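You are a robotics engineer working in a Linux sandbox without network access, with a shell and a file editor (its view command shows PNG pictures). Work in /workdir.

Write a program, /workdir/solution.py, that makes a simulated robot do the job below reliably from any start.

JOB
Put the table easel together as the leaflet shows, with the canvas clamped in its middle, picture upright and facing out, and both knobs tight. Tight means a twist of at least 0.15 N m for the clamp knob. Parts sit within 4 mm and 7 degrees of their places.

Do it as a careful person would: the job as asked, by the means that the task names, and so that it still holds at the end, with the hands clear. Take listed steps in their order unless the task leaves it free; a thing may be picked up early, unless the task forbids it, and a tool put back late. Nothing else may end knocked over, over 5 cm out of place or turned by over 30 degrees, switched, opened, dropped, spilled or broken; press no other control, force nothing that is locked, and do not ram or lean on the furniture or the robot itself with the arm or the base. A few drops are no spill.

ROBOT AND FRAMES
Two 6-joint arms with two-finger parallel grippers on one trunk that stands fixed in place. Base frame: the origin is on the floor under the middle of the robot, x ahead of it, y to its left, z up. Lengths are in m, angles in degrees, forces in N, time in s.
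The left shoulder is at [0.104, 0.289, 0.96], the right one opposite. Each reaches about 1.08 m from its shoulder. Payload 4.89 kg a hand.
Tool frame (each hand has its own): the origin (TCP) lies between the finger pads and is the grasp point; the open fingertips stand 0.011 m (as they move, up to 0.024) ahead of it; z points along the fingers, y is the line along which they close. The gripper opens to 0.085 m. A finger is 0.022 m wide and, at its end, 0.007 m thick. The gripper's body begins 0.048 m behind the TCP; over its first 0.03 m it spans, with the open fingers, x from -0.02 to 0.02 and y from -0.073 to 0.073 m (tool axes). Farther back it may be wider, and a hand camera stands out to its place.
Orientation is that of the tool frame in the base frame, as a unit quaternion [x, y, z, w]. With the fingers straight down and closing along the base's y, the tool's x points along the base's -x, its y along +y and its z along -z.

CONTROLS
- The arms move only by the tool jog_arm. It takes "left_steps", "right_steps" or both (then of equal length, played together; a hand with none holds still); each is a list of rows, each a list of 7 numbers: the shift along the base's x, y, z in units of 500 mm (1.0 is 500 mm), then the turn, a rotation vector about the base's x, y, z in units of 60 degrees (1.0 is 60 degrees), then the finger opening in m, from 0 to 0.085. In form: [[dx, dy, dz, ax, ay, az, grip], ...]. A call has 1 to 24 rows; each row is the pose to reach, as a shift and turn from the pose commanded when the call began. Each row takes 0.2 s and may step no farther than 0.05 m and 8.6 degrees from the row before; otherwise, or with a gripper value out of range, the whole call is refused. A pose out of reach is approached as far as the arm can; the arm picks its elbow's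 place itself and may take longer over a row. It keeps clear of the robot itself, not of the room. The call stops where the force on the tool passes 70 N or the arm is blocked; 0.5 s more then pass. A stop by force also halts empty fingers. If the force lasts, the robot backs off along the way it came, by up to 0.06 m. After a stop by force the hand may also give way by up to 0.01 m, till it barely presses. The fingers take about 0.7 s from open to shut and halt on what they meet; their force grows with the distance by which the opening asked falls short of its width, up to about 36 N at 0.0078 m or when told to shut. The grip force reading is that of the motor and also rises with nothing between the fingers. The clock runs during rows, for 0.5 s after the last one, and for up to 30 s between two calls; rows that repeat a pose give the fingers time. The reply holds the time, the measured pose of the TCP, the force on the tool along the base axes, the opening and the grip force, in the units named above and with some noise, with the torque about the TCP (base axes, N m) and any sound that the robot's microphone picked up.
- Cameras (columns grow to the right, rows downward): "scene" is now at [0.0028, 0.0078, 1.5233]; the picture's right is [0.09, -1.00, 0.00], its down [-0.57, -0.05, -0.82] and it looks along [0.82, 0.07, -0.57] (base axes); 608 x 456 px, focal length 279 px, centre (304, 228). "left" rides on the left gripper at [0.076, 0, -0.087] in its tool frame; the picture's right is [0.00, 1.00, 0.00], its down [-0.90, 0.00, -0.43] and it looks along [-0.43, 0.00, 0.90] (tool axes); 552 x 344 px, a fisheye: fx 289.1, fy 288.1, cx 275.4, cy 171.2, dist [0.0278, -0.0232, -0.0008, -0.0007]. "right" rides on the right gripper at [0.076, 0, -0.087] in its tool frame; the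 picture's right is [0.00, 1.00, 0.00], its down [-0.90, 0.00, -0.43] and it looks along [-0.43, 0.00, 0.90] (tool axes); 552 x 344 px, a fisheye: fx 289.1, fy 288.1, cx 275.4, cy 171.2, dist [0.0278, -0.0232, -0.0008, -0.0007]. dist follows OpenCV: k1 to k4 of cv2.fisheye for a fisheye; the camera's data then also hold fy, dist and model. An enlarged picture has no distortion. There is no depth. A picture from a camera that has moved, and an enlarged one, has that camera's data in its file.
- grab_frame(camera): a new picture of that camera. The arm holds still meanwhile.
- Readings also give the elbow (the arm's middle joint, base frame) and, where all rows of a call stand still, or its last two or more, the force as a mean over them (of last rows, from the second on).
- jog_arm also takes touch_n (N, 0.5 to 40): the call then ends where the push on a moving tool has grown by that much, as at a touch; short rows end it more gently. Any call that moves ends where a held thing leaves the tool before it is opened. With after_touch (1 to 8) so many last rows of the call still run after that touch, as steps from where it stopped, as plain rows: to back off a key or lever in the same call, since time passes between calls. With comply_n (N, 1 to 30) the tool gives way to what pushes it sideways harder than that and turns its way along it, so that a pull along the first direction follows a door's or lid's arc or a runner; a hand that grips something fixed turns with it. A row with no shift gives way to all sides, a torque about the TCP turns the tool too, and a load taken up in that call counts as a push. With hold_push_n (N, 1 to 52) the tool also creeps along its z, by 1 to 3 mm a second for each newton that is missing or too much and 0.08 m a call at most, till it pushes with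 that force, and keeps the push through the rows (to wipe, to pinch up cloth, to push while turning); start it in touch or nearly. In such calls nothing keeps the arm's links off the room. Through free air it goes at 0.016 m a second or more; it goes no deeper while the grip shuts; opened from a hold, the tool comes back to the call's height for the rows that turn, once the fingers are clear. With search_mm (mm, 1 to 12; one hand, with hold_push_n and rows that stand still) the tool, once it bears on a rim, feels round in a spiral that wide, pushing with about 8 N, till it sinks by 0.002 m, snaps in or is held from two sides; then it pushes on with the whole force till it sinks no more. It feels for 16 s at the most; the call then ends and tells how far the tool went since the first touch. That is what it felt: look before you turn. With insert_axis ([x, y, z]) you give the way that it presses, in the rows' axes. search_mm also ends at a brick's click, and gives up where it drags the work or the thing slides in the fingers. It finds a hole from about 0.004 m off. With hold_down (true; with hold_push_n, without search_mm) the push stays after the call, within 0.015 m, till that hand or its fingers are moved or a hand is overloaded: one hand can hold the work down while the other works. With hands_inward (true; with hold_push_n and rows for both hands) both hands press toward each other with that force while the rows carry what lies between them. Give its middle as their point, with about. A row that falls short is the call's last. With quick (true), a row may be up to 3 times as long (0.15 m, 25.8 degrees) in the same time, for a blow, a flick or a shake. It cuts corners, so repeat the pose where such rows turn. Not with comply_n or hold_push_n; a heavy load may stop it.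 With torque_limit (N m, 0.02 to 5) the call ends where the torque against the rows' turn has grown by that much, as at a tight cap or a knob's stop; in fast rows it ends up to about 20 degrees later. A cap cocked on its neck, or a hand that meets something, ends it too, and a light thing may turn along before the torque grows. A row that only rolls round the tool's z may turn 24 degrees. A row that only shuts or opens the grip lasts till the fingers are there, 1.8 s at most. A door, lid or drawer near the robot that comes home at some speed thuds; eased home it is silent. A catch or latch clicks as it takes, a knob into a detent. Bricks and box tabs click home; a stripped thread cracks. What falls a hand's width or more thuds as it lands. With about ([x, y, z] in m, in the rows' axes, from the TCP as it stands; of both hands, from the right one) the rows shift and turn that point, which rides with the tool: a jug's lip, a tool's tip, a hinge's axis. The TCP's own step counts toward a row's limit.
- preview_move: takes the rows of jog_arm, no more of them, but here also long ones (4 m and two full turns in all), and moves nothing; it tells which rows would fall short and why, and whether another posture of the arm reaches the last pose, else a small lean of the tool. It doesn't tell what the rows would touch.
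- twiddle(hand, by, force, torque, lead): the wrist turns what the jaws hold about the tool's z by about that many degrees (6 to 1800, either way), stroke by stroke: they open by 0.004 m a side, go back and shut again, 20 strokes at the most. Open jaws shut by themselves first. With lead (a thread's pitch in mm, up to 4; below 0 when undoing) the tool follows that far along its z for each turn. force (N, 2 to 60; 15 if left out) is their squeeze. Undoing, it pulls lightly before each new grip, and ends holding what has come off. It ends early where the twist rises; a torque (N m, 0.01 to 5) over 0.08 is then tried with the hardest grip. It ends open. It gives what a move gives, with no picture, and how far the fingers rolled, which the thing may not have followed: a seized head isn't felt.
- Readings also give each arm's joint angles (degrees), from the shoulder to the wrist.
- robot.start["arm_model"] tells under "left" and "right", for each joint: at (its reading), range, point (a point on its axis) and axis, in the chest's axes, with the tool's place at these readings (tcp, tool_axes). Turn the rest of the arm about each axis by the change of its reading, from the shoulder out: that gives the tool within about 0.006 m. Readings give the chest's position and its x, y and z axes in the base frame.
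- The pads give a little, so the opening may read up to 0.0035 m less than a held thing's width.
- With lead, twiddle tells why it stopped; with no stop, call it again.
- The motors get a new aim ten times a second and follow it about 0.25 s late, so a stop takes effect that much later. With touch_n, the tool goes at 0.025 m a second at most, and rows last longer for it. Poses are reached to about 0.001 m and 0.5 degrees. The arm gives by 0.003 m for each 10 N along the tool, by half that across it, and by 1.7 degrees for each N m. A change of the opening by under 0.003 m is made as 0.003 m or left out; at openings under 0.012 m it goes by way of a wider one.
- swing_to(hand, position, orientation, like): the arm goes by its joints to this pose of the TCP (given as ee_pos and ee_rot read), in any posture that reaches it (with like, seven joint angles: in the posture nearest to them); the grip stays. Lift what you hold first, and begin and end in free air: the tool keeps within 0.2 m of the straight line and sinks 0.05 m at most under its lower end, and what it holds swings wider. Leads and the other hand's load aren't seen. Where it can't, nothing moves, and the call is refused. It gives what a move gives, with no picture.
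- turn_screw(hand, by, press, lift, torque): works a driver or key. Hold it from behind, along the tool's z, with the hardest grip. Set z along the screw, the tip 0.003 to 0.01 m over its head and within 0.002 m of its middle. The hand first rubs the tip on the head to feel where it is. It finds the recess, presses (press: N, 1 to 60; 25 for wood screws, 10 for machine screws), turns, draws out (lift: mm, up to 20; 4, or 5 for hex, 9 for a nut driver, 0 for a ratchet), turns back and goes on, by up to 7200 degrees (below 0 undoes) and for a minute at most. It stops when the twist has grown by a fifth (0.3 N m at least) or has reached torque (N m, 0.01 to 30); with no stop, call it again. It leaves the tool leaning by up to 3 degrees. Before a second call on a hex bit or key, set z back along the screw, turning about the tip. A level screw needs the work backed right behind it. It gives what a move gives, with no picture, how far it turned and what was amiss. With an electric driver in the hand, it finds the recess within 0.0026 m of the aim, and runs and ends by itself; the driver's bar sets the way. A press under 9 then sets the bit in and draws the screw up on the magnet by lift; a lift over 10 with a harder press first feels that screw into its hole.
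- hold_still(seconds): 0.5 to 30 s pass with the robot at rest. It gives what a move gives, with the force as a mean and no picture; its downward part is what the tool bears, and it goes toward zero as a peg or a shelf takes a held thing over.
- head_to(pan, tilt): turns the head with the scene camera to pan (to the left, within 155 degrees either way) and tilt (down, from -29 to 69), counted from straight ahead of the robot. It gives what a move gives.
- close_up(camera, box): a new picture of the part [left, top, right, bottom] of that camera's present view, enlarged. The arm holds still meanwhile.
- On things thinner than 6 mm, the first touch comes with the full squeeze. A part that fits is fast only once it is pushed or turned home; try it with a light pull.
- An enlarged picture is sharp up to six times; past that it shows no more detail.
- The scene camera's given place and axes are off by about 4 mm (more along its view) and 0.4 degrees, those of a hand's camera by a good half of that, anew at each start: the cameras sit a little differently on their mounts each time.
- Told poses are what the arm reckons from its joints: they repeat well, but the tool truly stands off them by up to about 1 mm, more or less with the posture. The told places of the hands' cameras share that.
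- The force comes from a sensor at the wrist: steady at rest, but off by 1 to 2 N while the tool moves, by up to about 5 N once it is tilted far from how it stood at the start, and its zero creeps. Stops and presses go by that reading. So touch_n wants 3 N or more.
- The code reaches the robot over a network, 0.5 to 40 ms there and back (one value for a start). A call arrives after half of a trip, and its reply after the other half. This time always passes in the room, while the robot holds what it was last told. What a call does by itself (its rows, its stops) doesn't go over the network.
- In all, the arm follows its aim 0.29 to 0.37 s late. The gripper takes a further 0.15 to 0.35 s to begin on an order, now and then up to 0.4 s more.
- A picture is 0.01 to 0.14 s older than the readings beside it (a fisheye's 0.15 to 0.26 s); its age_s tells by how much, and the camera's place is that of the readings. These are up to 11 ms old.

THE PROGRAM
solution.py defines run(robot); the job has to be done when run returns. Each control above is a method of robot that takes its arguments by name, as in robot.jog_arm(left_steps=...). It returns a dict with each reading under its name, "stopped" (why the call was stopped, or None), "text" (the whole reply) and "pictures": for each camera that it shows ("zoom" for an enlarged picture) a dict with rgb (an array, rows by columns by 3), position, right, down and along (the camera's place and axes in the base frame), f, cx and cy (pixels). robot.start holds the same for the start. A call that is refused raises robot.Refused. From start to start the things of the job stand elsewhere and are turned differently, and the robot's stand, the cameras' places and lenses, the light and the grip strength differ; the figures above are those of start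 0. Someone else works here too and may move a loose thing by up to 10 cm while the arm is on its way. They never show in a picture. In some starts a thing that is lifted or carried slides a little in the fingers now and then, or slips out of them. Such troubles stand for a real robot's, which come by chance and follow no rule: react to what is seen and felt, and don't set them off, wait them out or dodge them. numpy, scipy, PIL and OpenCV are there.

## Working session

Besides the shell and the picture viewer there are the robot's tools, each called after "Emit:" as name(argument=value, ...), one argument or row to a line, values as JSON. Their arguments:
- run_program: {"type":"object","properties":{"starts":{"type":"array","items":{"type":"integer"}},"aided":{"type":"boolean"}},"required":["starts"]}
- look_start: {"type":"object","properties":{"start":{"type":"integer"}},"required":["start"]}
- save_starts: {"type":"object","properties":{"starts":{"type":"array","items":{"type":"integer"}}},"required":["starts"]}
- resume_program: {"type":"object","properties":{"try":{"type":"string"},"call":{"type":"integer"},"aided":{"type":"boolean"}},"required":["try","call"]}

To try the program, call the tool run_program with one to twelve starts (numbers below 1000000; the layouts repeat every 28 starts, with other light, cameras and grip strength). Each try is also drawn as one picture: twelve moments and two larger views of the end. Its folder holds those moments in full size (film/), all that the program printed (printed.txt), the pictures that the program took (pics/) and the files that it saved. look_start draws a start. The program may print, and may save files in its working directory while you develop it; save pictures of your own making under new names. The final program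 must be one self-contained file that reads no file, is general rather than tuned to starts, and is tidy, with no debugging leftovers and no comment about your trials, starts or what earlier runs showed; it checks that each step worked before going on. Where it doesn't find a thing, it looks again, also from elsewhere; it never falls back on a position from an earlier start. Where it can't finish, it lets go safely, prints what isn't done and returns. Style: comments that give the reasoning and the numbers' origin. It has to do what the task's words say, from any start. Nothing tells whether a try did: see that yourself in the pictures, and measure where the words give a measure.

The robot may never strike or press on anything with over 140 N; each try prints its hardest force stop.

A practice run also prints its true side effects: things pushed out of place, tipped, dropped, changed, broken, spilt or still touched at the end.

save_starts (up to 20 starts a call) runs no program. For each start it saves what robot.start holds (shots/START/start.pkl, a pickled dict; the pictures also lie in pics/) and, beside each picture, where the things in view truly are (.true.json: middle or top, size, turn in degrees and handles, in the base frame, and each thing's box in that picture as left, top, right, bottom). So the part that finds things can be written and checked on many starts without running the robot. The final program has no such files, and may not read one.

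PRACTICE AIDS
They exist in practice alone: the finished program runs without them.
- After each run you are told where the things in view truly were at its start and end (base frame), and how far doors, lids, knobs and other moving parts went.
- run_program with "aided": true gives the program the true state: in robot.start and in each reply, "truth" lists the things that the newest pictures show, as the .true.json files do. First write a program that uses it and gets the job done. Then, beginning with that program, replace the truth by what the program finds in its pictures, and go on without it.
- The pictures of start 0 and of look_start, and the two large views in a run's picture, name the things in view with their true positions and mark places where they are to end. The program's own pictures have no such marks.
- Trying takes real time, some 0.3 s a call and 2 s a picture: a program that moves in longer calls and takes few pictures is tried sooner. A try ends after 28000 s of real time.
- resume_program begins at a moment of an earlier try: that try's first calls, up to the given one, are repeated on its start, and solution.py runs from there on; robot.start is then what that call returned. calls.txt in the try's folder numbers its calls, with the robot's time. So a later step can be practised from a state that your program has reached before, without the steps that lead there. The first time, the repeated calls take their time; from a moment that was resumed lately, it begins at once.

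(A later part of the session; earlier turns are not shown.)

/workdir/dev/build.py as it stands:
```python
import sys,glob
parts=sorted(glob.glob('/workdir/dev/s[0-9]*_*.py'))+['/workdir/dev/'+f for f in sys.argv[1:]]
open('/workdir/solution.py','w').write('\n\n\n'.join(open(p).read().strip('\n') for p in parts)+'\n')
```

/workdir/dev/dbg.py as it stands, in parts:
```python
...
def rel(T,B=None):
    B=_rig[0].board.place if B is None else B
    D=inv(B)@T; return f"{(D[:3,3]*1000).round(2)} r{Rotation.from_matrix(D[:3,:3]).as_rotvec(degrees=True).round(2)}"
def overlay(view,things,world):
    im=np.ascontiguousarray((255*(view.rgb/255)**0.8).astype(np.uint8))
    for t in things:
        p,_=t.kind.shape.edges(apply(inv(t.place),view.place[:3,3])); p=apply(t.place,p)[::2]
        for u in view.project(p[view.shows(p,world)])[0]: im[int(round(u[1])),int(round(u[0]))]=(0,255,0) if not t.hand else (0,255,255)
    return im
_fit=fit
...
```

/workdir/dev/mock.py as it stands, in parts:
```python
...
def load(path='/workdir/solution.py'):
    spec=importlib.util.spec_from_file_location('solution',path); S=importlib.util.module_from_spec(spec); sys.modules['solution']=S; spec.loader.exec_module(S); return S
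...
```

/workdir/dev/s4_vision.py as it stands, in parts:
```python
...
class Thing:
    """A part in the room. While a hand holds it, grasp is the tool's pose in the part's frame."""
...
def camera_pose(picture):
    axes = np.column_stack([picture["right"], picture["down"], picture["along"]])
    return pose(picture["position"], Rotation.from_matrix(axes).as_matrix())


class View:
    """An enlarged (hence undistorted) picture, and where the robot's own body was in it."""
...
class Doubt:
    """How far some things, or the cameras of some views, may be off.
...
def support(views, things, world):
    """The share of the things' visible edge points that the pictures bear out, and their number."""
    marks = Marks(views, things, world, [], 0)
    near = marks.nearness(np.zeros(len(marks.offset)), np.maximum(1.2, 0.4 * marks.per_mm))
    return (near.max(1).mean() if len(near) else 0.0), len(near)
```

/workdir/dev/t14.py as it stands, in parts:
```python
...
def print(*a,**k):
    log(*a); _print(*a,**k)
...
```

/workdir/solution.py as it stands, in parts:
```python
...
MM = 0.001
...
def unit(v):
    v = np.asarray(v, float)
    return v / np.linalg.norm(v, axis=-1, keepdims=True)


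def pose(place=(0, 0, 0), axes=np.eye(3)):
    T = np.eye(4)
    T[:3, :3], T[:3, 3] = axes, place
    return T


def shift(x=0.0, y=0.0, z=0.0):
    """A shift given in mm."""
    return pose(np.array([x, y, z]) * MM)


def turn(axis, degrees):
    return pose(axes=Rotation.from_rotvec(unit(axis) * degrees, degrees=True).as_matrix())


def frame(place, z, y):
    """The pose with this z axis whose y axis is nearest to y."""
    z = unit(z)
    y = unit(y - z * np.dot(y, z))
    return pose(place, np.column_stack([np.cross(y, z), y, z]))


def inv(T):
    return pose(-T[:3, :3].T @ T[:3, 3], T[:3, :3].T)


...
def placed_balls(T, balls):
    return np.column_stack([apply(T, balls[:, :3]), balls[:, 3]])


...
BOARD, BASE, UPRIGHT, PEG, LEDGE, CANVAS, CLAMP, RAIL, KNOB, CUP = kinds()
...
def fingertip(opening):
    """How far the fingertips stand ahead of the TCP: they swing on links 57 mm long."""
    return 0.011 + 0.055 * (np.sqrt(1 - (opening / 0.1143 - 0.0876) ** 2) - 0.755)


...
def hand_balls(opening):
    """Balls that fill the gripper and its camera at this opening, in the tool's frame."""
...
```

View /workdir/pics/m.png

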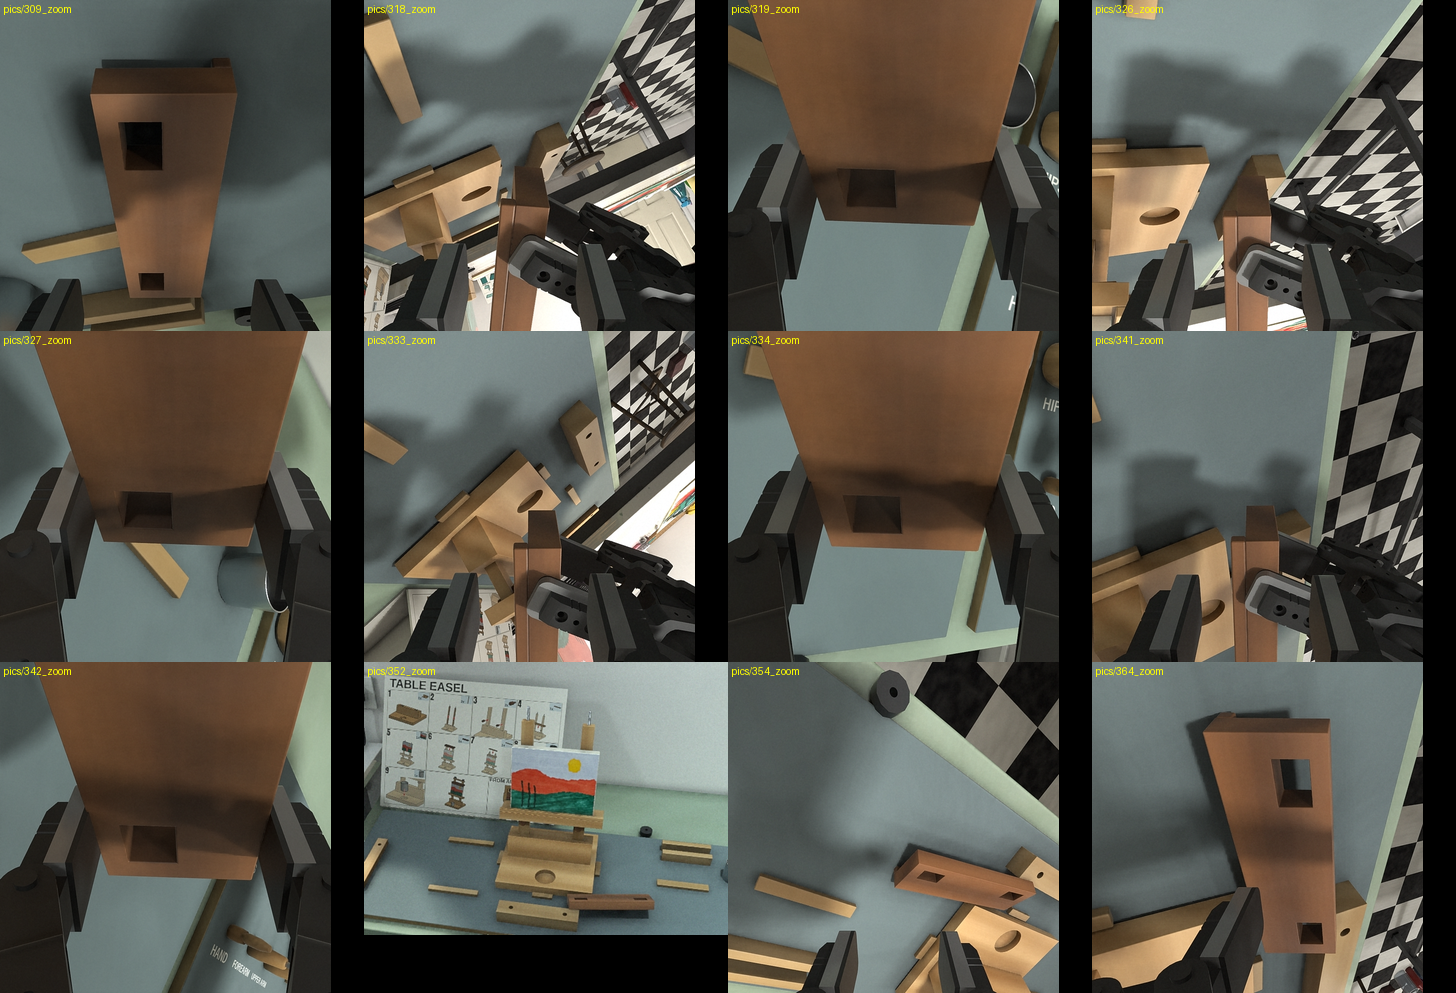

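```bash
cd /workdir/dev; python3 build.py dbg.py; sed -n '/^class View/,/^class Doubt/p;/^def support/,$p' s4_vision.py | head -90; cat > /tmp/c.py <<'E'
import sys,glob,time,json,builtins
sys.path.insert(0,'/workdir')
import solution as S
from solution import *
from PIL import Image
S.SAVE=False
d='/workdir/runs/043_start4056/pics/'
mount=pose((0.076,0,-0.087),np.column_stack([(0,1,0),unit((-0.90,0,-0.43)),unit((-0.43,0,0.90))]))
def pic(n):
    j=json.load(open(d+f'{n}_zoom.json')); j['rgb']=np.asarray(Image.open(d+f'{n}_zoom.png').convert('RGB')); return j
ims=[]
for a,b in ((318,319),(326,327),(333,334),(341,342)):
    A,B=pic(a),pic(b); Ta,Tb=(camera_pose(p)@inv(mount) for p in (A,B))
    hb=np.vstack([placed_balls(Ta,hand_balls(0.037)),placed_balls(Tb,hand_balls(0.048))]); hb[:,3]+=.002
    views=[View('left',A,np.eye(4),hb),View('right',B,np.eye(4),hb)]
    part=Thing(CLAMP); res=[]
    # nominal: hand from above, closing across the width, lip on the picture's right
    for lean,y in itertools.product((-30,-15,0,15,30),(-30,-15,0,15,30)):
        for roll in (0,180):
            g=frame(np.array((-8.2,y,8))*MM,-Z,X)@turn(Y,lean)@turn(Z,roll)@pose(((10*MM)-fingertip(.048))*Z)
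            if (inv(g)@shift(-30))[1,3]<0: continue
            part.place=Tb@inv(g)
            for v,p in zip(views,(A,B)): v.place=camera_pose(p)
            S._fit(views,[part],[part],[Doubt([part],(7,2,7),(1,9,1),Tb@shift(z=10)),Doubt([views[1]],2,.3)])
            res.append((support(views,[part],[part]),part.place,[v.place for v in views]))
    s,part.place,pl=max(res,key=lambda r:(r[0][0]-.35)*r[0][1])
    for v,p in zip(views,pl): v.place=p
    builtins.print(a,np.round(s,2),[np.round(support([v],[part],[part]),2) for v in views],rel(inv(part.place)@Tb,np.eye(4)),'taker',rel(inv(part.place)@Ta@shift(z=60),np.eye(4)))
    ims+= [overlay(v,[part],[part]) for v in views]
    if len(ims)==4: break
Image.fromarray(np.hstack([i[:552,:552] for i in ims[:3]])).save('/workdir/pics/m.png')
E
time PYTHONPATH=.:$PYTHONPATH python3 /tmp/c.py
```

```text
class View:
    """An enlarged (hence undistorted) picture, and where the robot's own body was in it."""

    def __init__(self, camera, picture, correction, robot_balls):
        self.camera, self.robot_balls = camera, robot_balls
        self.place = camera_pose(picture) @ correction
        self.focal = picture["f"]
        self.centre = np.array([picture["cx"], picture["cy"]]) - 0.5
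        self.rgb = np.asarray(picture["rgb"])[..., :3].astype(np.float32)
        # The root makes edges in shade count about as much as edges in the light.
        self.tones = cv2.GaussianBlur(np.sqrt(self.rgb + 8), (0, 0), 0.8)
        self.size = np.array(self.rgb.shape[1::-1])
        step = self.tones[:, 2:] - self.tones[:, :-2]
        self.grain = max(0.03, np.median(np.linalg.norm(step, axis=2)))

    def project(self, points):
        """Pixels and depths of points."""
        local = apply(inv(self.place), points)
        depth = np.maximum(local[..., 2], 1e-4)
        return local[..., :2] / depth[..., None] * self.focal + self.centre, depth

    def shows(self, points, things):
        """Which of the points are in the picture and hidden by neither robot nor things."""
        pixels, depth = self.project(points)
        shown = (depth > 0.03) & (pixels > 4).all(1) & (pixels < self.size - 5).all(1)
        shown[shown] = in_sight(self.place[:3, 3], points[shown], things, self.robot_balls)
        return shown

    def sample(self, image, pixels):
        pixels = pixels.astype(np.float32)
        return cv2.remap(image, pixels[..., 0], pixels[..., 1], cv2.INTER_LINEAR,
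                         borderMode=cv2.BORDER_REPLICATE)


def in_sight(eye, points, things, robot_balls):
    free = ~balls_hide(robot_balls, eye, points)
    for thing in things:
        if free.any():
            free[free] = thing.entry(eye, points[free]) == 1
    return free


class Doubt:
def support(views, things, world):
    """The share of the things' visible edge points that the pictures bear out, and their number."""
    marks = Marks(views, things, world, [], 0)
    near = marks.nearness(np.zeros(len(marks.offset)), np.maximum(1.2, 0.4 * marks.per_mm))
    return (near.max(1).mean() if len(near) else 0.0), len(near)


318 [  0.84 395.  ] [array([  0.75, 184.  ]), array([  0.93, 211.  ])] [-8.44 45.72 23.95] r[-112.38  113.5    21.18] taker [-46.68  79.04   3.59] r[63.71 69.31 65.03]
326 [  0.84 384.  ] [array([  0.76, 169.  ]), array([  0.89, 215.  ])] [-7.13 47.57 25.54] r[-112.28  113.54   20.97] taker [-44.65  86.5    6.02] r[67.94 67.27 69.2 ]
real	0m54.243s
user	1m38.098s
sys	0m0.904s
```

View /workdir/pics/m.png

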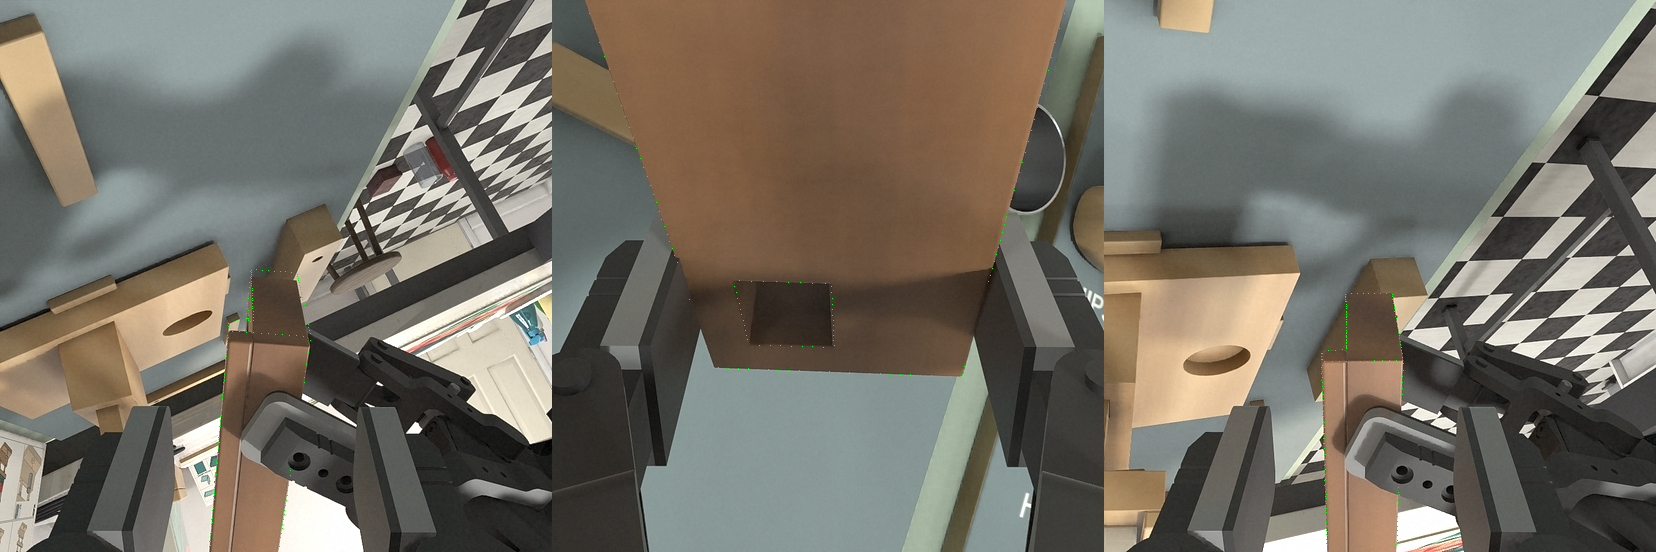

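```bash
cd /workdir/dev; ls; wc -l s*.py; grep -n "def see_held" -A70 s7_handle.py
```

```text
ba.py
base0.py
build.py
dbg.py
e1.py
e2.py
ed.py
g1.py
g2.py
g3.py
kin.py
layouts.json
layouts.pkl
layouts.py
layouts0.pkl
m1.py
m2.py
mock.py
mont.py
over8.pkl
pr.sh
q1.py
q10.py
q2.py
q3.py
q4.py
q5.py
q6.py
q7.py
q8.py
q9.py
s0_head.py
s1_shape.py
s2_parts.py
s3_arm.py
s4_vision.py
s5_rig.py
s6_survey.py
s6x_find.py
s7_handle.py
s8_easel.py
solution_035.py
solution_038.py
solution_043.py
state0.pkl
state1.pkl
state7.pkl
t1.py
t10.py
t11.py
t12.py
t13.py
t14.py
t15.py
t2.py
t3.py
t4.py
t4a.py
t5.py
t6.py
t7.py
t8.py
t9.py
tri.py
    83 s0_head.py
   145 s1_shape.py
   177 s2_parts.py
    96 s3_arm.py
   271 s4_vision.py
   309 s5_rig.py
   105 s6_survey.py
   281 s6x_find.py
   478 s7_handle.py
   648 s8_easel.py
  2478 solution_035.py
  2536 solution_038.py
  2594 solution_043.py
 10201 total
360:def see_held(rig, part, views, mates=(), doubts=()):
361-    """Fits a held part, and the things that it is to meet, to the views."""
362-    things, world = [part, *mates], rig.seen()
363-    start = [(member, member.place) for member in world + views]
364-    results = []
365-    for mm, degrees in ((2, 2), (7, 9)):
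366-        for member, place in start:
367-            member.place = place
368-        for doubt in doubts:
369-            doubt.step = np.zeros(6)
370-        fit(views, things, world, [held_doubt(rig, part, mm, degrees), *doubts])
371-        results.append((support(views, [part], world)[0], [member.place for member, _ in start]))
372-        if results[-1][0] > 0.7:
373-            break
374-    share, places = max(results, key=lambda result: result[0])
375-    for (member, _), place in zip(start, places):
376-        member.place = place
377-    part.grasp = Grasp(part.grasp.pinch, inv(part.place) @ rig.tool(part.hand))
378-    return share
379-
380-
381-def hand_over(rig, part, grasp, place):
382-    """Passes the part to the other hand, unless it has slid so that the hands would meet."""
383-    giver, taker = part.hand, OTHER[part.hand]
384-    make_way(rig, giver, place @ part.grasp.tool)
385-    rig.travel(giver, place @ part.grasp.tool)
386-    rig.ready_fingers(taker, grasp.opening)
387-    rig.travel(taker, part.place @ grasp.tool @ pose(-STANDOFFS[-1] * Z))
388-    views = [rig.snap(hand, np.vstack([part.corners(), cube(part.middle(), 25)]))
389-             for hand in (taker, giver)]
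390-    if see_held(rig, part, views, doubts=[camera_doubt(views[1])]) < 0.5:
391-        raise Setback(f"the {part.kind.name} isn't seen in the fingers")
392-    if not side_by_side(part.grasp, grasp, 0):
393-        return
394-    rig.glide(taker, part.place @ grasp.tool @ pose(-STANDOFFS[-1] * Z), rest=0)
395-    given = part.grasp
396-    if rig.glide(taker, part.place @ grasp.tool, 3, touch_n=5) or not take(rig, taker, part, grasp):
397-        rig.glide(taker, rig.tool(taker) @ pose(-STANDOFFS[-1] * Z))
398-        raise Setback(f"the {taker} hand didn't get the {part.kind.name}")
399-    rig.set_fingers(giver, given.opening)
400-    rig.glide(giver, rig.aim[giver] @ pose(-STANDOFFS[-1] * Z), 10)
401-
402-
403-def resting_places(rig, part, most):
404-    """Free patches of the board on which a held part can be laid, as flat as the grasp allows."""
405-    hand, kind, count = part.hand, part.kind, 12000
406-    ground = Ground(rig.board.place, [thing for thing in rig.seen() if thing is not part])
407-    spots = RANDOM.uniform((-0.13, -0.36), (0.05, 0.3), (count, 2))
408-    places = ground.lay(kind, spots, lying_spins(kind, count))
409-    joints = solve_arm(hand, places @ part.grasp.tool)
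410-    heights = (places[:, :3, :3] @ kind.middle + places[:, :3, 3])[:, 2]
411-    costs = strain(joints) + strain(solve_arm(hand, shift(z=40) @ places @ part.grasp.tool))
412-    solids, others = rig.solids(), rig.solids(but=[rig.board, rig.room])
413-    opening = part.grasp.pinch.width + LET_GO
414-    free = (places[i] for i in in_order(costs + 200 * heights, count)
415-            if others.clearance(placed_balls(places[i], kind.balls)) > 30 * MM
416-            and solids.clearance(rig.body(hand, joints[i], opening, load=False)) > MM)
417-    return list(itertools.islice(free, most))
418-
419-
420-def set_down(rig, part, wanted=None):
421-    """Lays a held part down, if it can be done so that a wanted grasp is within easy reach."""
422-    hand, places = part.hand, resting_places(rig, part, 15)
423-    if not places:
424-        raise Setback(f"no room to lay the {part.kind.name} down")
425-    handy = (place for passes in (0, 1) for place in places
426-             if wanted and choose_pick(rig, Thing(part.kind, place), wanted, passes))
427-    tool = next(handy, places[0]) @ part.grasp.tool
428-    make_way(rig, hand, shift(z=40) @ tool)
429-    rig.travel(hand, shift(z=40) @ tool)
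430-    rig.glide(hand, shift(z=12) @ tool, 3, touch_n=6)
```

```bash
cd /workdir/dev; cat s8_easel.py
```

```text
# ---------------------------------------------------------------------------
# Putting the parts in their places
# ---------------------------------------------------------------------------

ATTEMPTS = 11           # at one step


class Seat:
    """Where a part belongs. It gets there along its own z axis, from above.

    place: gives the part's pose when it is home; mates: the things that it meets on its way;
    rim: how far above home (mm) it first can catch on them; looks: the heights at which it is
    lined up by sight; spots: the points of it (mm) that those pictures are to show, seen about
    along sight; slant: how far it keeps to the front for each mm above the rim; push: the force
    (N) that the easel bears on the way in.
    """

    ways = list(itertools.product(SIDE, (0, 180)))      # hands, and their rolls on the grasps

    def __init__(self, part, place, mates, grasps, rim, looks, spots, sight, push=8, slant=0,
                 offset=np.eye(4)):
        self.part, self.place, self.mates, self.grasps = part, place, mates, grasps
        self.rim, self.looks, self.spots, self.sight = rim, looks, np.array(spots) * MM, sight
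        self.push, self.slant, self.offset = push, slant, offset

    def at(self, height):
        return self.place() @ self.offset @ shift(-self.slant * max(0, height - self.rim - 3), 0, height)

    def height(self):
        """How far the part is above home, in mm."""
        return (inv(self.at(0)) @ self.part.place)[2, 3] / MM

    def is_over(self):
        """Whether the part is on or near its way in."""
        return gap(self.part.place, self.at(self.height()))[0] < 15 * MM and self.height() > -8

    def is_home(self):
        """Whether the part is well within the 4 mm and 7 degrees that the job allows."""
        off = min((inv(self.place()) @ self.part.place @ twin for twin in self.part.kind.twins),
                  key=lambda off: gap(off, np.eye(4))[1])
        middle = self.part.kind.middle
        degrees = angle(off[:3, 2], Z) if self.part.kind.round else gap(off, np.eye(4))[1]
        return np.linalg.norm(apply(off, middle) - middle) < 3 * MM and degrees < 5

    def fill(self, rig):
        bring(rig, self)
        lower(rig, self)
        hand = self.part.hand
        let_go(rig, self.part)
        look_at_seat(rig, self, hand)
        if not self.is_home():
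            raise Setback(f"the {self.part.kind.name} didn't stay in its place")


class Recess(Seat):
    """The cup's seat. The cup's outline is the same either way up, so a fit doesn't tell that."""

    def fill(self, rig):
        if not self.part.hand:
            find_mouth(rig, self.part)
        super().fill(rig)
        find_mouth(rig, self.part)
        if self.part.place[2, 2] < 0:
            raise Setback("the cup is upside down")


def usable(rig, seat):
    """For each hand the grasps with which it can bring the part home and leave it."""
    solids, wanted = rig.solids(but=[seat.part]), {hand: [] for hand in SIDE}
    for (hand, roll), grasp in itertools.product(seat.ways, seat.grasps):
        tool = grasp.tool @ turn(Z, roll)
        tools = np.array([seat.at(0) @ tool, seat.at(0) @ tool @ shift(z=-40),
                          seat.at(seat.rim) @ tool, seat.at(seat.looks[0] + 12) @ tool])
        joints = solve_arm(hand, tools)
        if np.isnan(joints).any():
            continue
        fingers = padded(hand_balls(grasp.pinch.width + LET_GO), 0.035)
        finger_room = min(solids.clearance(placed_balls(T, fingers)) for T in tools)
        arm_room = min(solids.clearance(arm_at(hand, q)[1]) for q in joints)
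        if finger_room > 0 and arm_room > 2 * MM:
            cost = grasp.cost + strain(joints).max() + max(0, 1 - arm_room / (20 * MM))
            wanted[hand] += map(Grasp(grasp.pinch, tool, cost).turned, seat.part.kind.twins)
    return {hand: sorted(grasps, key=lambda grasp: grasp.cost) for hand, grasps in wanted.items()}


def turn_to_suit(rig, part, wanted):
    """Of the turns that leave the held part the same, takes the one its grasp was chosen for."""
    best = min(wanted, key=lambda grasp: gap(grasp.tool, part.grasp.tool)[1] + 5 * grasp.cost)
    part.grasp = part.grasp.turned(inv(best.twin))
    part.place = rig.tool(part.hand) @ inv(part.grasp.tool)


def square_up(rig, but=()):
    """Takes the fitted parts to be just in their seats."""
    for thing in rig.easel:
        if thing.seat and thing not in but:
            thing.place = thing.seat.place()


def play_of(rig, part):
    """How far a part of the easel may be from where it would be with everything square."""
    if part.kind is BASE:                   # it has about 1 mm of play in its cleats
        return Doubt(rig.easel, (0.7, 0.7, 0.1), (0.05, 0.05, 0.5))
    if part.kind is UPRIGHT:                # 0.2 mm of play each way in a socket 40 mm deep
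        return Doubt([part], 0.4, (0.45, 0.45, 0.8), part.place @ shift(z=SOCKET_DEPTH / 2))
    return Doubt([part], (1.5, 1.5, 0.7), 0.7)


def views_of(rig, hand, points):
    """Pictures by the other hand, this one and the head, and the doubts of their cameras."""
    views = [rig.snap(camera, points) for camera in (OTHER[hand], hand, "scene")]
    return views, [camera_doubt(view) for view in views]


def look_at_joint(rig, seat):
    """Finds the held part and its mates in the same pictures, so that camera errors cancel."""
    part = seat.part
    views, doubts = views_of(rig, part.hand, np.vstack(
        [cube(spot, 22) for height in (seat.rim, seat.height())
         for spot in apply(seat.at(height), seat.spots)]))
    square_up(rig)
    share = see_held(rig, part, views, seat.mates, [play_of(rig, mate) for mate in seat.mates] + doubts)
    square_up(rig, seat.mates)
    if share < 0.5:
        raise Setback(f"the {part.kind.name} isn't seen in the fingers")


def carry(rig, part, place, pace=4, **options):
    """Moves a held part straight to a pose, allowing for how the tool stands off its aim."""
    return rig.line(part.hand, place @ inv(part.place) @ rig.aim[part.hand], pace, **options)


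def line_up(rig, seat):
    part, hand = seat.part, seat.part.hand
    above = seat.at(seat.looks[0] + 12) @ part.grasp.tool
    make_way(rig, hand, above)
    rig.travel(hand, above)
    for height in seat.looks:
        if carry(rig, part, seat.at(height), touch_n=6):
            raise Setback(f"the {part.kind.name} met something on its way")
        if height == seat.looks[0]:
            spots = np.vstack([apply(seat.at(h), seat.spots) for h in (seat.rim + 1, height)])
            home = solve_arm(hand, seat.at(0) @ part.grasp.tool)
            sight = np.array(seat.sight) * (1, SIDE[hand], 1)
            rig.watch(OTHER[hand], spots, sight, avoid=rig.body(hand, home))
        for _ in range(3):
            look_at_joint(rig, seat)
            distance, degrees = gap(part.place, seat.at(height))
            carry(rig, part, seat.at(height))
            if distance < 4 * MM and degrees < 3:
                break


def feel_in(rig, seat):
    """From the rim, lets the hand feel round for the way in."""
    hand = seat.part.hand
    rig.play(hand, [rig.aim[hand]] * 4, hold_push_n=seat.push, search_mm=3,
             insert_axis=(-seat.at(0)[:3, 2]).tolist())
    rig.aim[hand] = rig.tool(hand)


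def grope(rig, seat):
    """From the rim, tries spot after spot with a light touch, each time the likeliest one left.

    That is for where the hand's own search, which pushes with 8 N, would tip the easel.
    """
    part, spots = seat.part, np.mgrid[-3:3.1:0.2, -3:3.1:0.2].reshape(2, -1).T
    odds, aim = (1 + (spots ** 2).sum(1)) ** -2.0, np.zeros(2)
    for _ in range(10):
        tried = apply(inv(seat.at(0)) @ part.place, seat.spots[0])[:2] / MM
        # The chamfers draw a part in from about 0.7 mm off.
        odds *= 1 - 0.95 * np.exp(-(np.linalg.norm(spots - tried, axis=1) / 0.7) ** 4)
        # The joints' friction makes the part land beside its aim, much the same each time.
        aim = spots[odds.argmax()] - np.clip(tried - aim, -1, 1)
        carry(rig, part, seat.at(seat.rim + 2) @ shift(*aim), rest=1)
        slide(rig, seat, 7, 0.7, 3.5)
        if seat.height() < seat.rim - 3:
            return


def lower(rig, seat):
    part = seat.part
    carry(rig, part, seat.at(seat.rim + 3), 3, touch_n=4, rest=1)
    if slide(rig, seat, min(8, seat.height() - 1), 0.7, 3.5) and seat.height() > seat.rim - 3:
        (feel_in if seat.push >= 8 else grope)(rig, seat)
        if seat.height() > seat.rim - 3:
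            raise Setback(f"the {part.kind.name} didn't go in")
    if seat.height() > 6:
        slide(rig, seat, seat.height() - 4, 5 if seat.push >= 8 else 1.5, seat.push)
    slide(rig, seat, seat.height() + 4, 0.7, min(5, seat.push))
    if abs(seat.height()) > 3:
        raise Setback(f"the {part.kind.name} isn't home")


def slide(rig, seat, mm, pace, force):
    hand = seat.part.hand
    return rig.line(hand, moved(rig.aim[hand], -seat.at(0)[:3, 2] * mm * MM), pace, touch_n=force)


def look_at_seat(rig, seat, hand):
    """Finds how a part sits once the hand has left it."""
    part, things = seat.part, [*seat.mates, seat.part]
    views, doubts = views_of(rig, hand, np.vstack(
        [cube(spot, 30) for spot in apply(seat.place(), [*seat.spots, part.kind.middle])]))
    square_up(rig)
    part.place = seat.place()
    fit(views, things, rig.seen(), [play_of(rig, thing) for thing in things] + doubts)
    if support(views, [part], rig.seen())[0] < 0.5:
        raise Setback(f"the {part.kind.name} isn't seen in its place")


def find_easel(rig):
    """Makes sure that the easel stands as it did, or else finds how it stands now."""
    square_up(rig)
    base, before = rig.easel[0], rig.easel[0].place
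    corners = np.vstack([thing.corners() for thing in rig.easel])
    views = [rig.snap("scene", np.vstack([corners - 0.04, corners + 0.04]))]

    def fit_from(place, mm, degrees):
        base.place = place
        square_up(rig)
        fit(views, rig.easel, rig.seen(),
            [Doubt(rig.easel, (mm, mm, mm / 5), (degrees / 5, degrees / 5, degrees), place)])
        return support(views, rig.easel, rig.seen())[0], base.place

    share, place = fit_from(before, 1.5, 1)
    if share > 0.55 and gap(place, before)[0] < 2.5 * MM and gap(place, before)[1] < 1.5:
        base.place = before
    else:
        fits = [fit_from(before @ turn(Z, yaw), 8, 4) for yaw in (0, -8, 8, -16, 16)]
        base.place = place = max(fits, key=lambda result: result[0])[1]
        square_up(rig)
        views += look_round(rig, apply(place @ BLOCK, (0, 0, 0)), 110)
        if fit_from(place, 2, 1.5)[0] < 0.55:
            base.place = before
    square_up(rig)


def take_stock(rig, seat, start_over):
    """After a setback: backs the part out if it is still held, and else finds out where it is."""
    part = seat.part
    with contextlib.suppress(Setback):
        rig.rest(1.5)                       # fingers that have lost their part need time to shut
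    if part.hand:
        if seat.is_over() and seat.height() < seat.looks[0]:
            slide(rig, seat, seat.height() - seat.looks[0], 3, 8)
        if not start_over or part.kind is CANVAS:       # laid flat, the canvas can't be taken again
            return
        set_down(rig, part)
    if part.place is not None:
        part.place = seat.place() if seat.is_over() and seat.height() < seat.rim else part.rested
    clear_away(rig)
    find_easel(rig)
    guess = part.place
    locate(rig, part, guess)
    if guess is not None and gap(guess, part.place)[0] > 10 * MM:
        # Whatever lay along its way may have been pushed aside.
        trail = np.vstack([placed_balls(between(guess, part.place, share), part.kind.balls)
                           for share in np.linspace(0, 1, 6)])
        for other in [thing for thing in rig.things if thing is not part and thing not in rig.easel]:
            if (other.place is not None
                    and other.kind.solids.clearance(placed_balls(inv(other.place), trail)) < 3 * MM):
                with contextlib.suppress(Setback):      # it is looked for again when it is due
                    locate(rig, other, other.place)


def clear_away(rig):
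    for hand in SIDE:
        if not rig.opening[hand]:
            open_and_leave(rig, hand)
        rig.park(hand)


def bring(rig, seat):
    """Brings the part from wherever it is to just over its seat."""
    square_up(rig)
    wanted = usable(rig, seat)
    fetch(rig, seat.part, wanted)
    turn_to_suit(rig, seat.part, wanted[seat.part.hand])
    line_up(rig, seat)


def put_in(rig, seat):
    """Does one step of the leaflet, afresh after each setback."""
    part = seat.part
    for attempt in range(ATTEMPTS):
        try:
            rig.whim = 0.4 * max(0, attempt - 1)
            if attempt or part.place is None:
                take_stock(rig, seat, start_over=attempt in (4, 8))
            if part.hand or not seat.is_home():
                seat.fill(rig)
            part.seat = seat
            rig.easel.append(part)
            return
        except Setback as setback:
            print(f"Setback: {setback}.")
    raise Setback(f"the {part.kind.name} couldn't be put in")


# ---------------------------------------------------------------------------
# The knobs. No arm reaches over the studs, so the wrist can't roll them on: the
# hand comes from the front and swings about the stud, stroke by stroke.
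# ---------------------------------------------------------------------------

THREAD_START = 6.8      # so far over the rail (mm) a knob that is slipped on meets the thread
THREAD_TURNS = 6        # from there to the rail
PITCH = 1               # mm
# The sensor tells a twist to about 0.05 N m. Once a knob bears, its twist grows by 0.011 N m a
# degree. Twice the 0.15 N m asked allows for the sensor, and is yet well under the 0.6 N m at
# which the pads slip round the knob and may wrench the easel out of its cleats.
TIGHT, BEARING = 0.3, 0.2
SHORTEST_STROKE, LAST_STROKES = 60, 240     # degrees; over the last ones the twist is watched
CHECK_STROKE = 30                           # degrees; builds up TIGHT on a knob that bears
# Whenever a hand is at work on the easel, the pegs creep out under the ledge, by up to 0.4 mm
# a stroke. They are pressed home after each of these rounds of strokes, before they are 4 mm out.
ROUNDS = (4, 7, 7, 7, 7, 7, 7)


class Stud(Seat):
    """A knob's seat. Heights count from the start of the thread."""

    ways = [("left", 0)]        # that arm reaches farther round; from below, its camera sees the hole
    to_go, twists = 0, (0,)     # degrees that are left to turn; the twist at each stroke's end
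    drift = 0                   # how fast the sensor's zero sinks as the hand swings, N m a degree

    def is_tight(self):
        """The sensor's zero can jump by as much as TIGHT, so one twist counts only at the thread's
        end. Elsewhere, and with pads that slip at less, three of five strokes must meet resistance.
< truncated lines 330-355 >
...      if not self.is_home():
            raise Setback("a knob didn't get tight on the rail")


def sweep(rig, seat, hand, tool):
    """Between which turns about the stud (degrees) the hand is free with this grasp."""
    square_up(rig, but=seat.mates[:1])      # the rail lies on that upright
    solids = rig.solids(but=[seat.part])
    balls = padded(hand_balls(KNOB.pinches[0].width + LET_GO), 0.07)    # a swinging wrist cuts corners

    def free(yaw):
        at = seat.place() @ shift(z=2) @ turn(Z, yaw) @ tool      # no corner is cut downward
        q, drawn_back = solve_arm(hand, np.array([at, at @ shift(z=-40)]))
        return (strain(q) < 0.6 and strain(drawn_back) < 1.5
                and solids.clearance(placed_balls(at, balls)) > 0
                and solids.clearance(arm_at(hand, q)[1]) > 10 * MM)
    return [way * max(itertools.takewhile(lambda far: free(way * far), range(0, 95, 5)), default=0)
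            for way in (-1, 1)]


def swing(rig, hand, axis, degrees, mm):
    """Turns the tool about the z axis of a pose while it moves so far along it."""
    shares = np.linspace(0, 1, int(abs(degrees) / 8.4) + 2)
    return rig.play(hand, [axis @ turn(Z, degrees * share) @ shift(z=mm * share) @ inv(axis)
                           @ rig.aim[hand] for share in [*shares[1:], 1]])


def height_on_stud(rig, seat, hand):
    """How far over the rail the knob is seen, in mm."""
    knob = seat.part
    view, things = rig.snap(hand, cube(knob.middle(), 35)), [*seat.mates, knob]
    before = view.place
    fit([view], things, rig.seen(),
        [Doubt([view], 1, 0.1), Doubt([knob], (0.3, 0.3, 1.5), (1, 1, 0.01), knob.place)])
    if support([view], things, rig.seen())[0] < 0.7 or gap(view.place, before)[0] > 4.5 * MM:
        raise Setback("the easel has moved under the hand")
    return (inv(seat.place()) @ knob.place)[2, 3] / MM


def stroke(rig, seat, hand, degrees):
    """Takes the knob, turns it on by so much or till it is tight, and lets go. Returns the turn."""
    axis, opening, turned = seat.place(), rig.opening[hand], 0

    def twist_read():
        lever = (rig.tool(hand) - axis)[:3, 3]
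        return (rig.reading[hand + "_ft_torque"] + np.cross(lever, rig.force(hand))) @ axis[:3, 2]

    zero = loaded = twist_read()
    rig.set_fingers(hand, 0)
    if abs(rig.width(hand) - KNOB.pinches[0].width) > 4 * MM:
        raise Setback("a knob isn't on its stud")
    while turned < degrees - 1 and loaded - zero + seat.drift * turned < 1.1 * TIGHT:
        step = min(degrees - turned, max(7.5, seat.to_go - LAST_STROKES))
        if swing(rig, hand, axis, -step, -np.clip(seat.to_go, 0, step) / 360 * PITCH):
            raise Setback("a knob slipped out of the fingers")
        turned, seat.to_go, loaded = turned + step, seat.to_go - step, twist_read()
    # The sensor's zero changes with the hand's pose, so it is read again at this one, unloaded.
    rig.set_fingers(hand, opening)
    seat.twists += (loaded - twist_read(),)
    seat.drift = max(0, zero - twist_read()) / max(turned, SHORTEST_STROKE)
    return turned


def screw_down(rig, seat, hand, strokes):
    """Gives a knob that is on its stud so many strokes, or as many as make it tight."""
    knob, axis, yaw = seat.part, seat.place(), 0
    grasp, (low, high) = max(((grasp, sweep(rig, seat, hand, grasp.tool)) for grasp in seat.grasps),
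                             key=lambda option: np.ptp(option[1]) - 50 * option[0].cost)
    if high - low < CHECK_STROKE:
        raise Setback("there is no room to turn a knob")

    def reckoned():
        return axis @ shift(z=max(0, seat.to_go / 360 * PITCH))

    def swing_open(degrees):
        if swing(rig, hand, axis, degrees, 0):
            raise Setback("the open hand was stopped at a knob")

    knob.place = reckoned()
    rig.ready_fingers(hand, grasp.pinch.width + LET_GO)
    rig.travel(hand, knob.place @ grasp.tool @ shift(z=-40))
    rig.glide(hand, knob.place @ grasp.tool, 5)
    for _ in range(strokes):
        span = CHECK_STROKE if seat.twists[-1] > BEARING else max(seat.to_go, SHORTEST_STROKE)
        span = min(span, high - low)
        start = np.clip(span / 2, low + span, high)
        swing_open(start - yaw)
        yaw = start - stroke(rig, seat, hand, span)
        if seat.is_tight():
            break
    swing_open(-yaw)
    knob.place = reckoned()
    rig.glide(hand, rig.aim[hand] @ shift(z=-40), 8)
    # A thread may catch late, and pads may slip. One picture tells the height to about 1.5 mm.
    seat.to_go = max(seat.to_go, (height_on_stud(rig, seat, hand) - 1.6) / PITCH * 360)


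# ---------------------------------------------------------------------------
# Putting right what has shifted while a hand was at work on the easel
# ---------------------------------------------------------------------------

def nudge(rig, hand, clear, near, end, force):
    """Brings the shut fingers from a clear pose near to a thing, pushes toward end, and goes back."""
    rig.ready_fingers(hand, 0)
    make_way(rig, hand, clear)
    rig.travel(hand, clear)
    rig.glide(hand, near, 5, touch_n=5, rest=1)
    rig.line(hand, end, 0.7, touch_n=force)
    rig.glide(hand, clear, 10)


def press_pegs(rig, hand="left"):
    """Pushes both pegs home with an edge of the shut fingertips, which pass under the ledge."""
    for peg in (thing for thing in rig.easel if thing.kind is PEG):
        clear, near, past = (peg.seat.place() @ frame((PEG_HEAD + out) * MM * Z, leaning(105), Y)
                             @ pose((11 * MM, 0, -fingertip(0))) for out in (30, 9, -6))
        nudge(rig, hand, clear, near, past, 5)      # a peg slides at 2 N; over 6 N tips the easel


def inspect(rig, hand="right"):
    """Looks at the easel from the side and from the front. Tells whether the pegs are home, how
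    many mm the canvas is left of the ledge's middle, and which edge of the base is raised, if any.
    """
    square_up(rig)
    (base,), pegs, (ledge,), (canvas,) = ([thing for thing in rig.easel if thing.kind is kind]
                                          for kind in (BASE, PEG, LEDGE, CANVAS))
    heads = np.vstack([apply(peg.place, cube(PEG_HEAD / 2 * MM * Z, 6)) for peg in pegs])
    rig.park(OTHER[hand])
    rig.watch(hand, heads, (0.4, 0.9, 0), (0.22, 0.27))
    views, doubts = views_of(rig, hand, cube(apply(base.place @ BLOCK, (0, 0, 0.02)), (50, 105, 80)))
    fit(views, [base, *pegs, ledge, canvas], rig.seen(),
        [Doubt(rig.easel, (2, 2, 1), (0.6, 0.6, 1.5), base.place),
         *(Doubt([peg], (0.5, 0.5, 3), (0.7, 0.7, 0.01), peg.place) for peg in pegs),
         Doubt([ledge], (1, 1, 0.5), 0.5), Doubt([canvas], (1, 3, 0.5), 0.5), *doubts])
    pegs_home = all(peg.seat.is_home() for peg in pegs) and support(views, pegs, rig.seen())[0] > 0.5
    aside = (inv(ledge.place) @ canvas.place)[1, 3] / MM
    board = rig.board.place
    raised = max(BASE_EDGES, key=lambda edge: (base.place @ edge)[2, 3])
    if (base.place @ raised - board @ raised)[2, 3] < 1.8 * MM:         # heights are seen to 0.7 mm
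        spot = apply(inv(board), base.place[:3, 3]) * (1, 1, 0)
        base.place, raised = frame(apply(board, spot), board[:3, 2], base.place[:3, 1]), None
    square_up(rig)
    return pegs_home, aside, raised


def push_off_cleat(rig, edge):
    """The flat ends of the shut fingers meet the base's raised edge aslant, and push it in and down."""
    hand = "left" if edge[1, 3] > 0 else "right"
    # Arm and fingers give by some 5 mm under that push, so they aim past the edge's place.
    clear, near, past = (rig.board.place @ edge @ frame(-out * MM * X, leaning(45), -Y)
                         @ pose((-lift * MM, 0, -fingertip(0)))
                         for out, lift in ((35, -15), (15, 0), (-6, 0)))
    nudge(rig, hand, clear, near, past, 15)         # the base slides at about 9 N
    rig.easel[0].place = rig.board.place
    square_up(rig)


def centre_canvas(rig, side, hand="left"):
    """An edge of the shut fingertips slides the canvas along the ledge, from its left (1) or right."""
    seat = next(thing.seat for thing in rig.easel if thing.kind is CANVAS)
    clear, near, home = (seat.place() @ frame(np.array((ahead, side * (80 + out), 40)) * MM,
                                              leaning(10, -15 * side), side * Z)
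                         @ pose((11 * MM, 0, -fingertip(0)))
                         for ahead, out in ((-40, 20), (0, 12), (0, 0)))
    nudge(rig, hand, clear, near, home, 4)          # over 4 N tips the easel


def settle(rig):
    """Puts back what a hand at the easel's top may have shifted. Returns what stays amiss."""
    pegs_home, amiss = False, None
    for _ in range(5):
        with contextlib.suppress(Setback):
            press_pegs(rig)
            pegs_home, aside, raised = inspect(rig)
            if raised is not None:
                amiss = "the base rides on a cleat"
                push_off_cleat(rig, raised)
            elif abs(aside) > 2:                    # half of what the job allows
                amiss = "the canvas isn't quite in the middle"
                centre_canvas(rig, np.sign(aside))
            elif pegs_home:
                return None
    if not pegs_home:
        raise Setback("the pegs have crept out and can't be pressed home")
    return amiss


# ---------------------------------------------------------------------------
# The job
# ---------------------------------------------------------------------------

def leaning(degrees, yaw=0):
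    """The direction toward the easel's back, tipped down and then turned to the left."""
    return (turn(Z, yaw) @ turn(Y, degrees))[:3, 0]


def seats(rig):
    """The leaflet's steps 2 to 9. Its step 1, the base, lies ready between its cleats."""
    uprights, pegs, knobs = ([t for t in rig.things if t.kind is kind] for kind in (UPRIGHT, PEG, KNOB))
    base, ledge, canvas, clamp, rail, cup = (next(t for t in rig.things if t.kind is kind)
                                             for kind in (BASE, LEDGE, CANVAS, CLAMP, RAIL, CUP))
    both = [(0, -SPAN, 0), (0, SPAN, 0)]

    def across(height):
        """Midway between the uprights, so high above their feet."""
        right, left = (upright.place @ shift(z=height) for upright in uprights)
        return frame((right + left)[:3, 3] / 2, (right + left)[:3, 2], (left - right)[:3, 3])

    def from_front(pinch, bite):
        """Grasps by a bar's thickness, in its middle."""
        spot = pinch.at[:3, 3] / MM - (pinch.size[0] / 2 / MM, 0, 0)
        return [grasp_at(pinch, spot, X, Z, bite)]

    for upright, y in zip(uprights, (-SPAN, SPAN)):
        yield Seat(upright, lambda y=y: base.place @ BLOCK @ shift(0, y, -SOCKET_DEPTH), [base],
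                   [grasp_at(UPRIGHT.pinches[0], (0, 0, 115), leaning(lean), Y, 9, lean / 50)
                    for lean in (15, 25)],
                   SOCKET_DEPTH, [SOCKET_DEPTH + 13], [(0, 0, 0)], (0.6, 0.6, -0.55))
    for peg, upright in zip(pegs, uprights):
        yield Seat(peg, lambda upright=upright: upright.place @ shift(-7, 0, PEG_HOLE) @ ALONG_HOLE,
                   [base, upright],
                   [grasp_at(PEG.pinches[0], (0, 0, 12), leaning(90 + lean), Y, 5, lean / 50)
                    for lean in (15, 25, 35)],
                   PEG_PIN, [PEG_PIN + 8], [(0, 0, -PEG_PIN), (0, 0, 0)], (0.45, 0.8, -0.4), push=3.5)
    ledge_height, from_side = PEG_HOLE + 7, (0.6, 0.75, -0.25)
    rim = UPRIGHT_LENGTH - ledge_height
    yield Seat(ledge, lambda: across(ledge_height), uprights, from_front(LEDGE.pinches[1], 16),
               rim, [rim + 36, rim + 11], both, from_side)
    # Beside an upright, 14 mm of the canvas are free for the fingers. Where the arms don't reach
    # that far back, the canvas is stood on the ledge more upright and settles back by itself.
    by_edge = [grasp_at(CANVAS.pinches[0], (0, 80 * side, z), leaning(lean, -90 * side), X, bite, cost)
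               for side in (1, -1) for z, cost in ((65, 0), (40, 0.2))
               for lean, bite in ((20, 9), (35, 7), (50, 5))]
    for tilt in (0, 5, 10):
        seat = Seat(canvas, lambda: across(ledge_height + BAR) @ shift(-15.3), [ledge, *uprights],
                    by_edge, 7, [7 + 15], [(0, -80, 0), (0, 80, 0), (0, 0, 60)], (0.9, 0.3, -0.4),
                    slant=1, offset=shift(-8) @ turn(Y, -tilt) @ shift(8))
        if any(grasp.cost < 0.6 for grasp in usable(rig, seat)["left"]):
            break
    yield seat
    clamp_height = ledge_height + BAR + CANVAS_HEIGHT
    rim = UPRIGHT_LENGTH - clamp_height
    yield Seat(clamp, lambda: across(clamp_height), uprights, from_front(CLAMP.pinches[1], 8),
               rim, [rim + 36, rim + 11], both, from_side)
    rim = STUD_END - UPRIGHT_LENGTH
    yield Seat(rail, lambda: across(UPRIGHT_LENGTH), uprights, from_front(RAIL.pinches[1], 18),
               rim, [rim + 10], both, from_side)
    rim -= RAIL_THICKNESS + THREAD_START
    on_rail = shift(z=UPRIGHT_LENGTH + RAIL_THICKNESS)
    for knob, upright in zip(knobs, uprights):
        yield Stud(knob, lambda upright=upright: upright.place @ on_rail, [upright, rail],
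                   [grasp_at(KNOB.pinches[0], (0, 0, 16), leaning(lean), Y, 8, lean / 100)
                    for lean in (8, 20, 35)],
                   rim, [rim + 6], [(0, 0, 0)], (0.15, 1, 0), push=3, offset=shift(z=THREAD_START))
    yield Recess(cup, lambda: base.place @ CUP_RECESS @ shift(z=-RECESS_DEPTH), [base],
                 [grasp_at(CUP.pinches[0], (0, 0, 28), leaning(lean), Y, 8, (90 - lean) / 100)
                  for lean in (90, 70, 50, 35)],
                 RECESS_DEPTH - 3, [RECESS_DEPTH + 12], [(0, 0, 0)], (0.5, 0.7, -0.5))


def survey(rig):
    """Finds the board, the parts in its holders and the four that lie loose."""
    for attempt in range(3):
        try:
            find_board(rig)
            views = calibrate(rig)
            break
        except Setback:
            if attempt == 2:
                raise
    for kind in (CLAMP, CUP, KNOB, KNOB):
        rig.things.append(Thing(kind))
        with contextlib.suppress(Setback):              # it is looked for again when it is due
            locate(rig, rig.things[-1], views=views)


def run(robot):
    rig = Rig(robot)
    try:
        survey(rig)
        for seat in seats(rig):
            put_in(rig, seat)
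            if seat.part.kind in (RAIL, KNOB):
                amiss = settle(rig)
        print(f"Not finished: {amiss}." if amiss else "The easel is put together, both knobs tight.")
    except (Setback, robot.Refused) as trouble:
        left = ", ".join(thing.kind.name for thing in rig.things if thing not in rig.easel)
        print(f"Not finished: {trouble}. Still to be fitted: {left or 'all parts'}.")
    with contextlib.suppress(Setback, robot.Refused):
        for thing in rig.things:
            if thing.hand:
                set_down(rig, thing)
        if rig.things:
            clear_away(rig)
```

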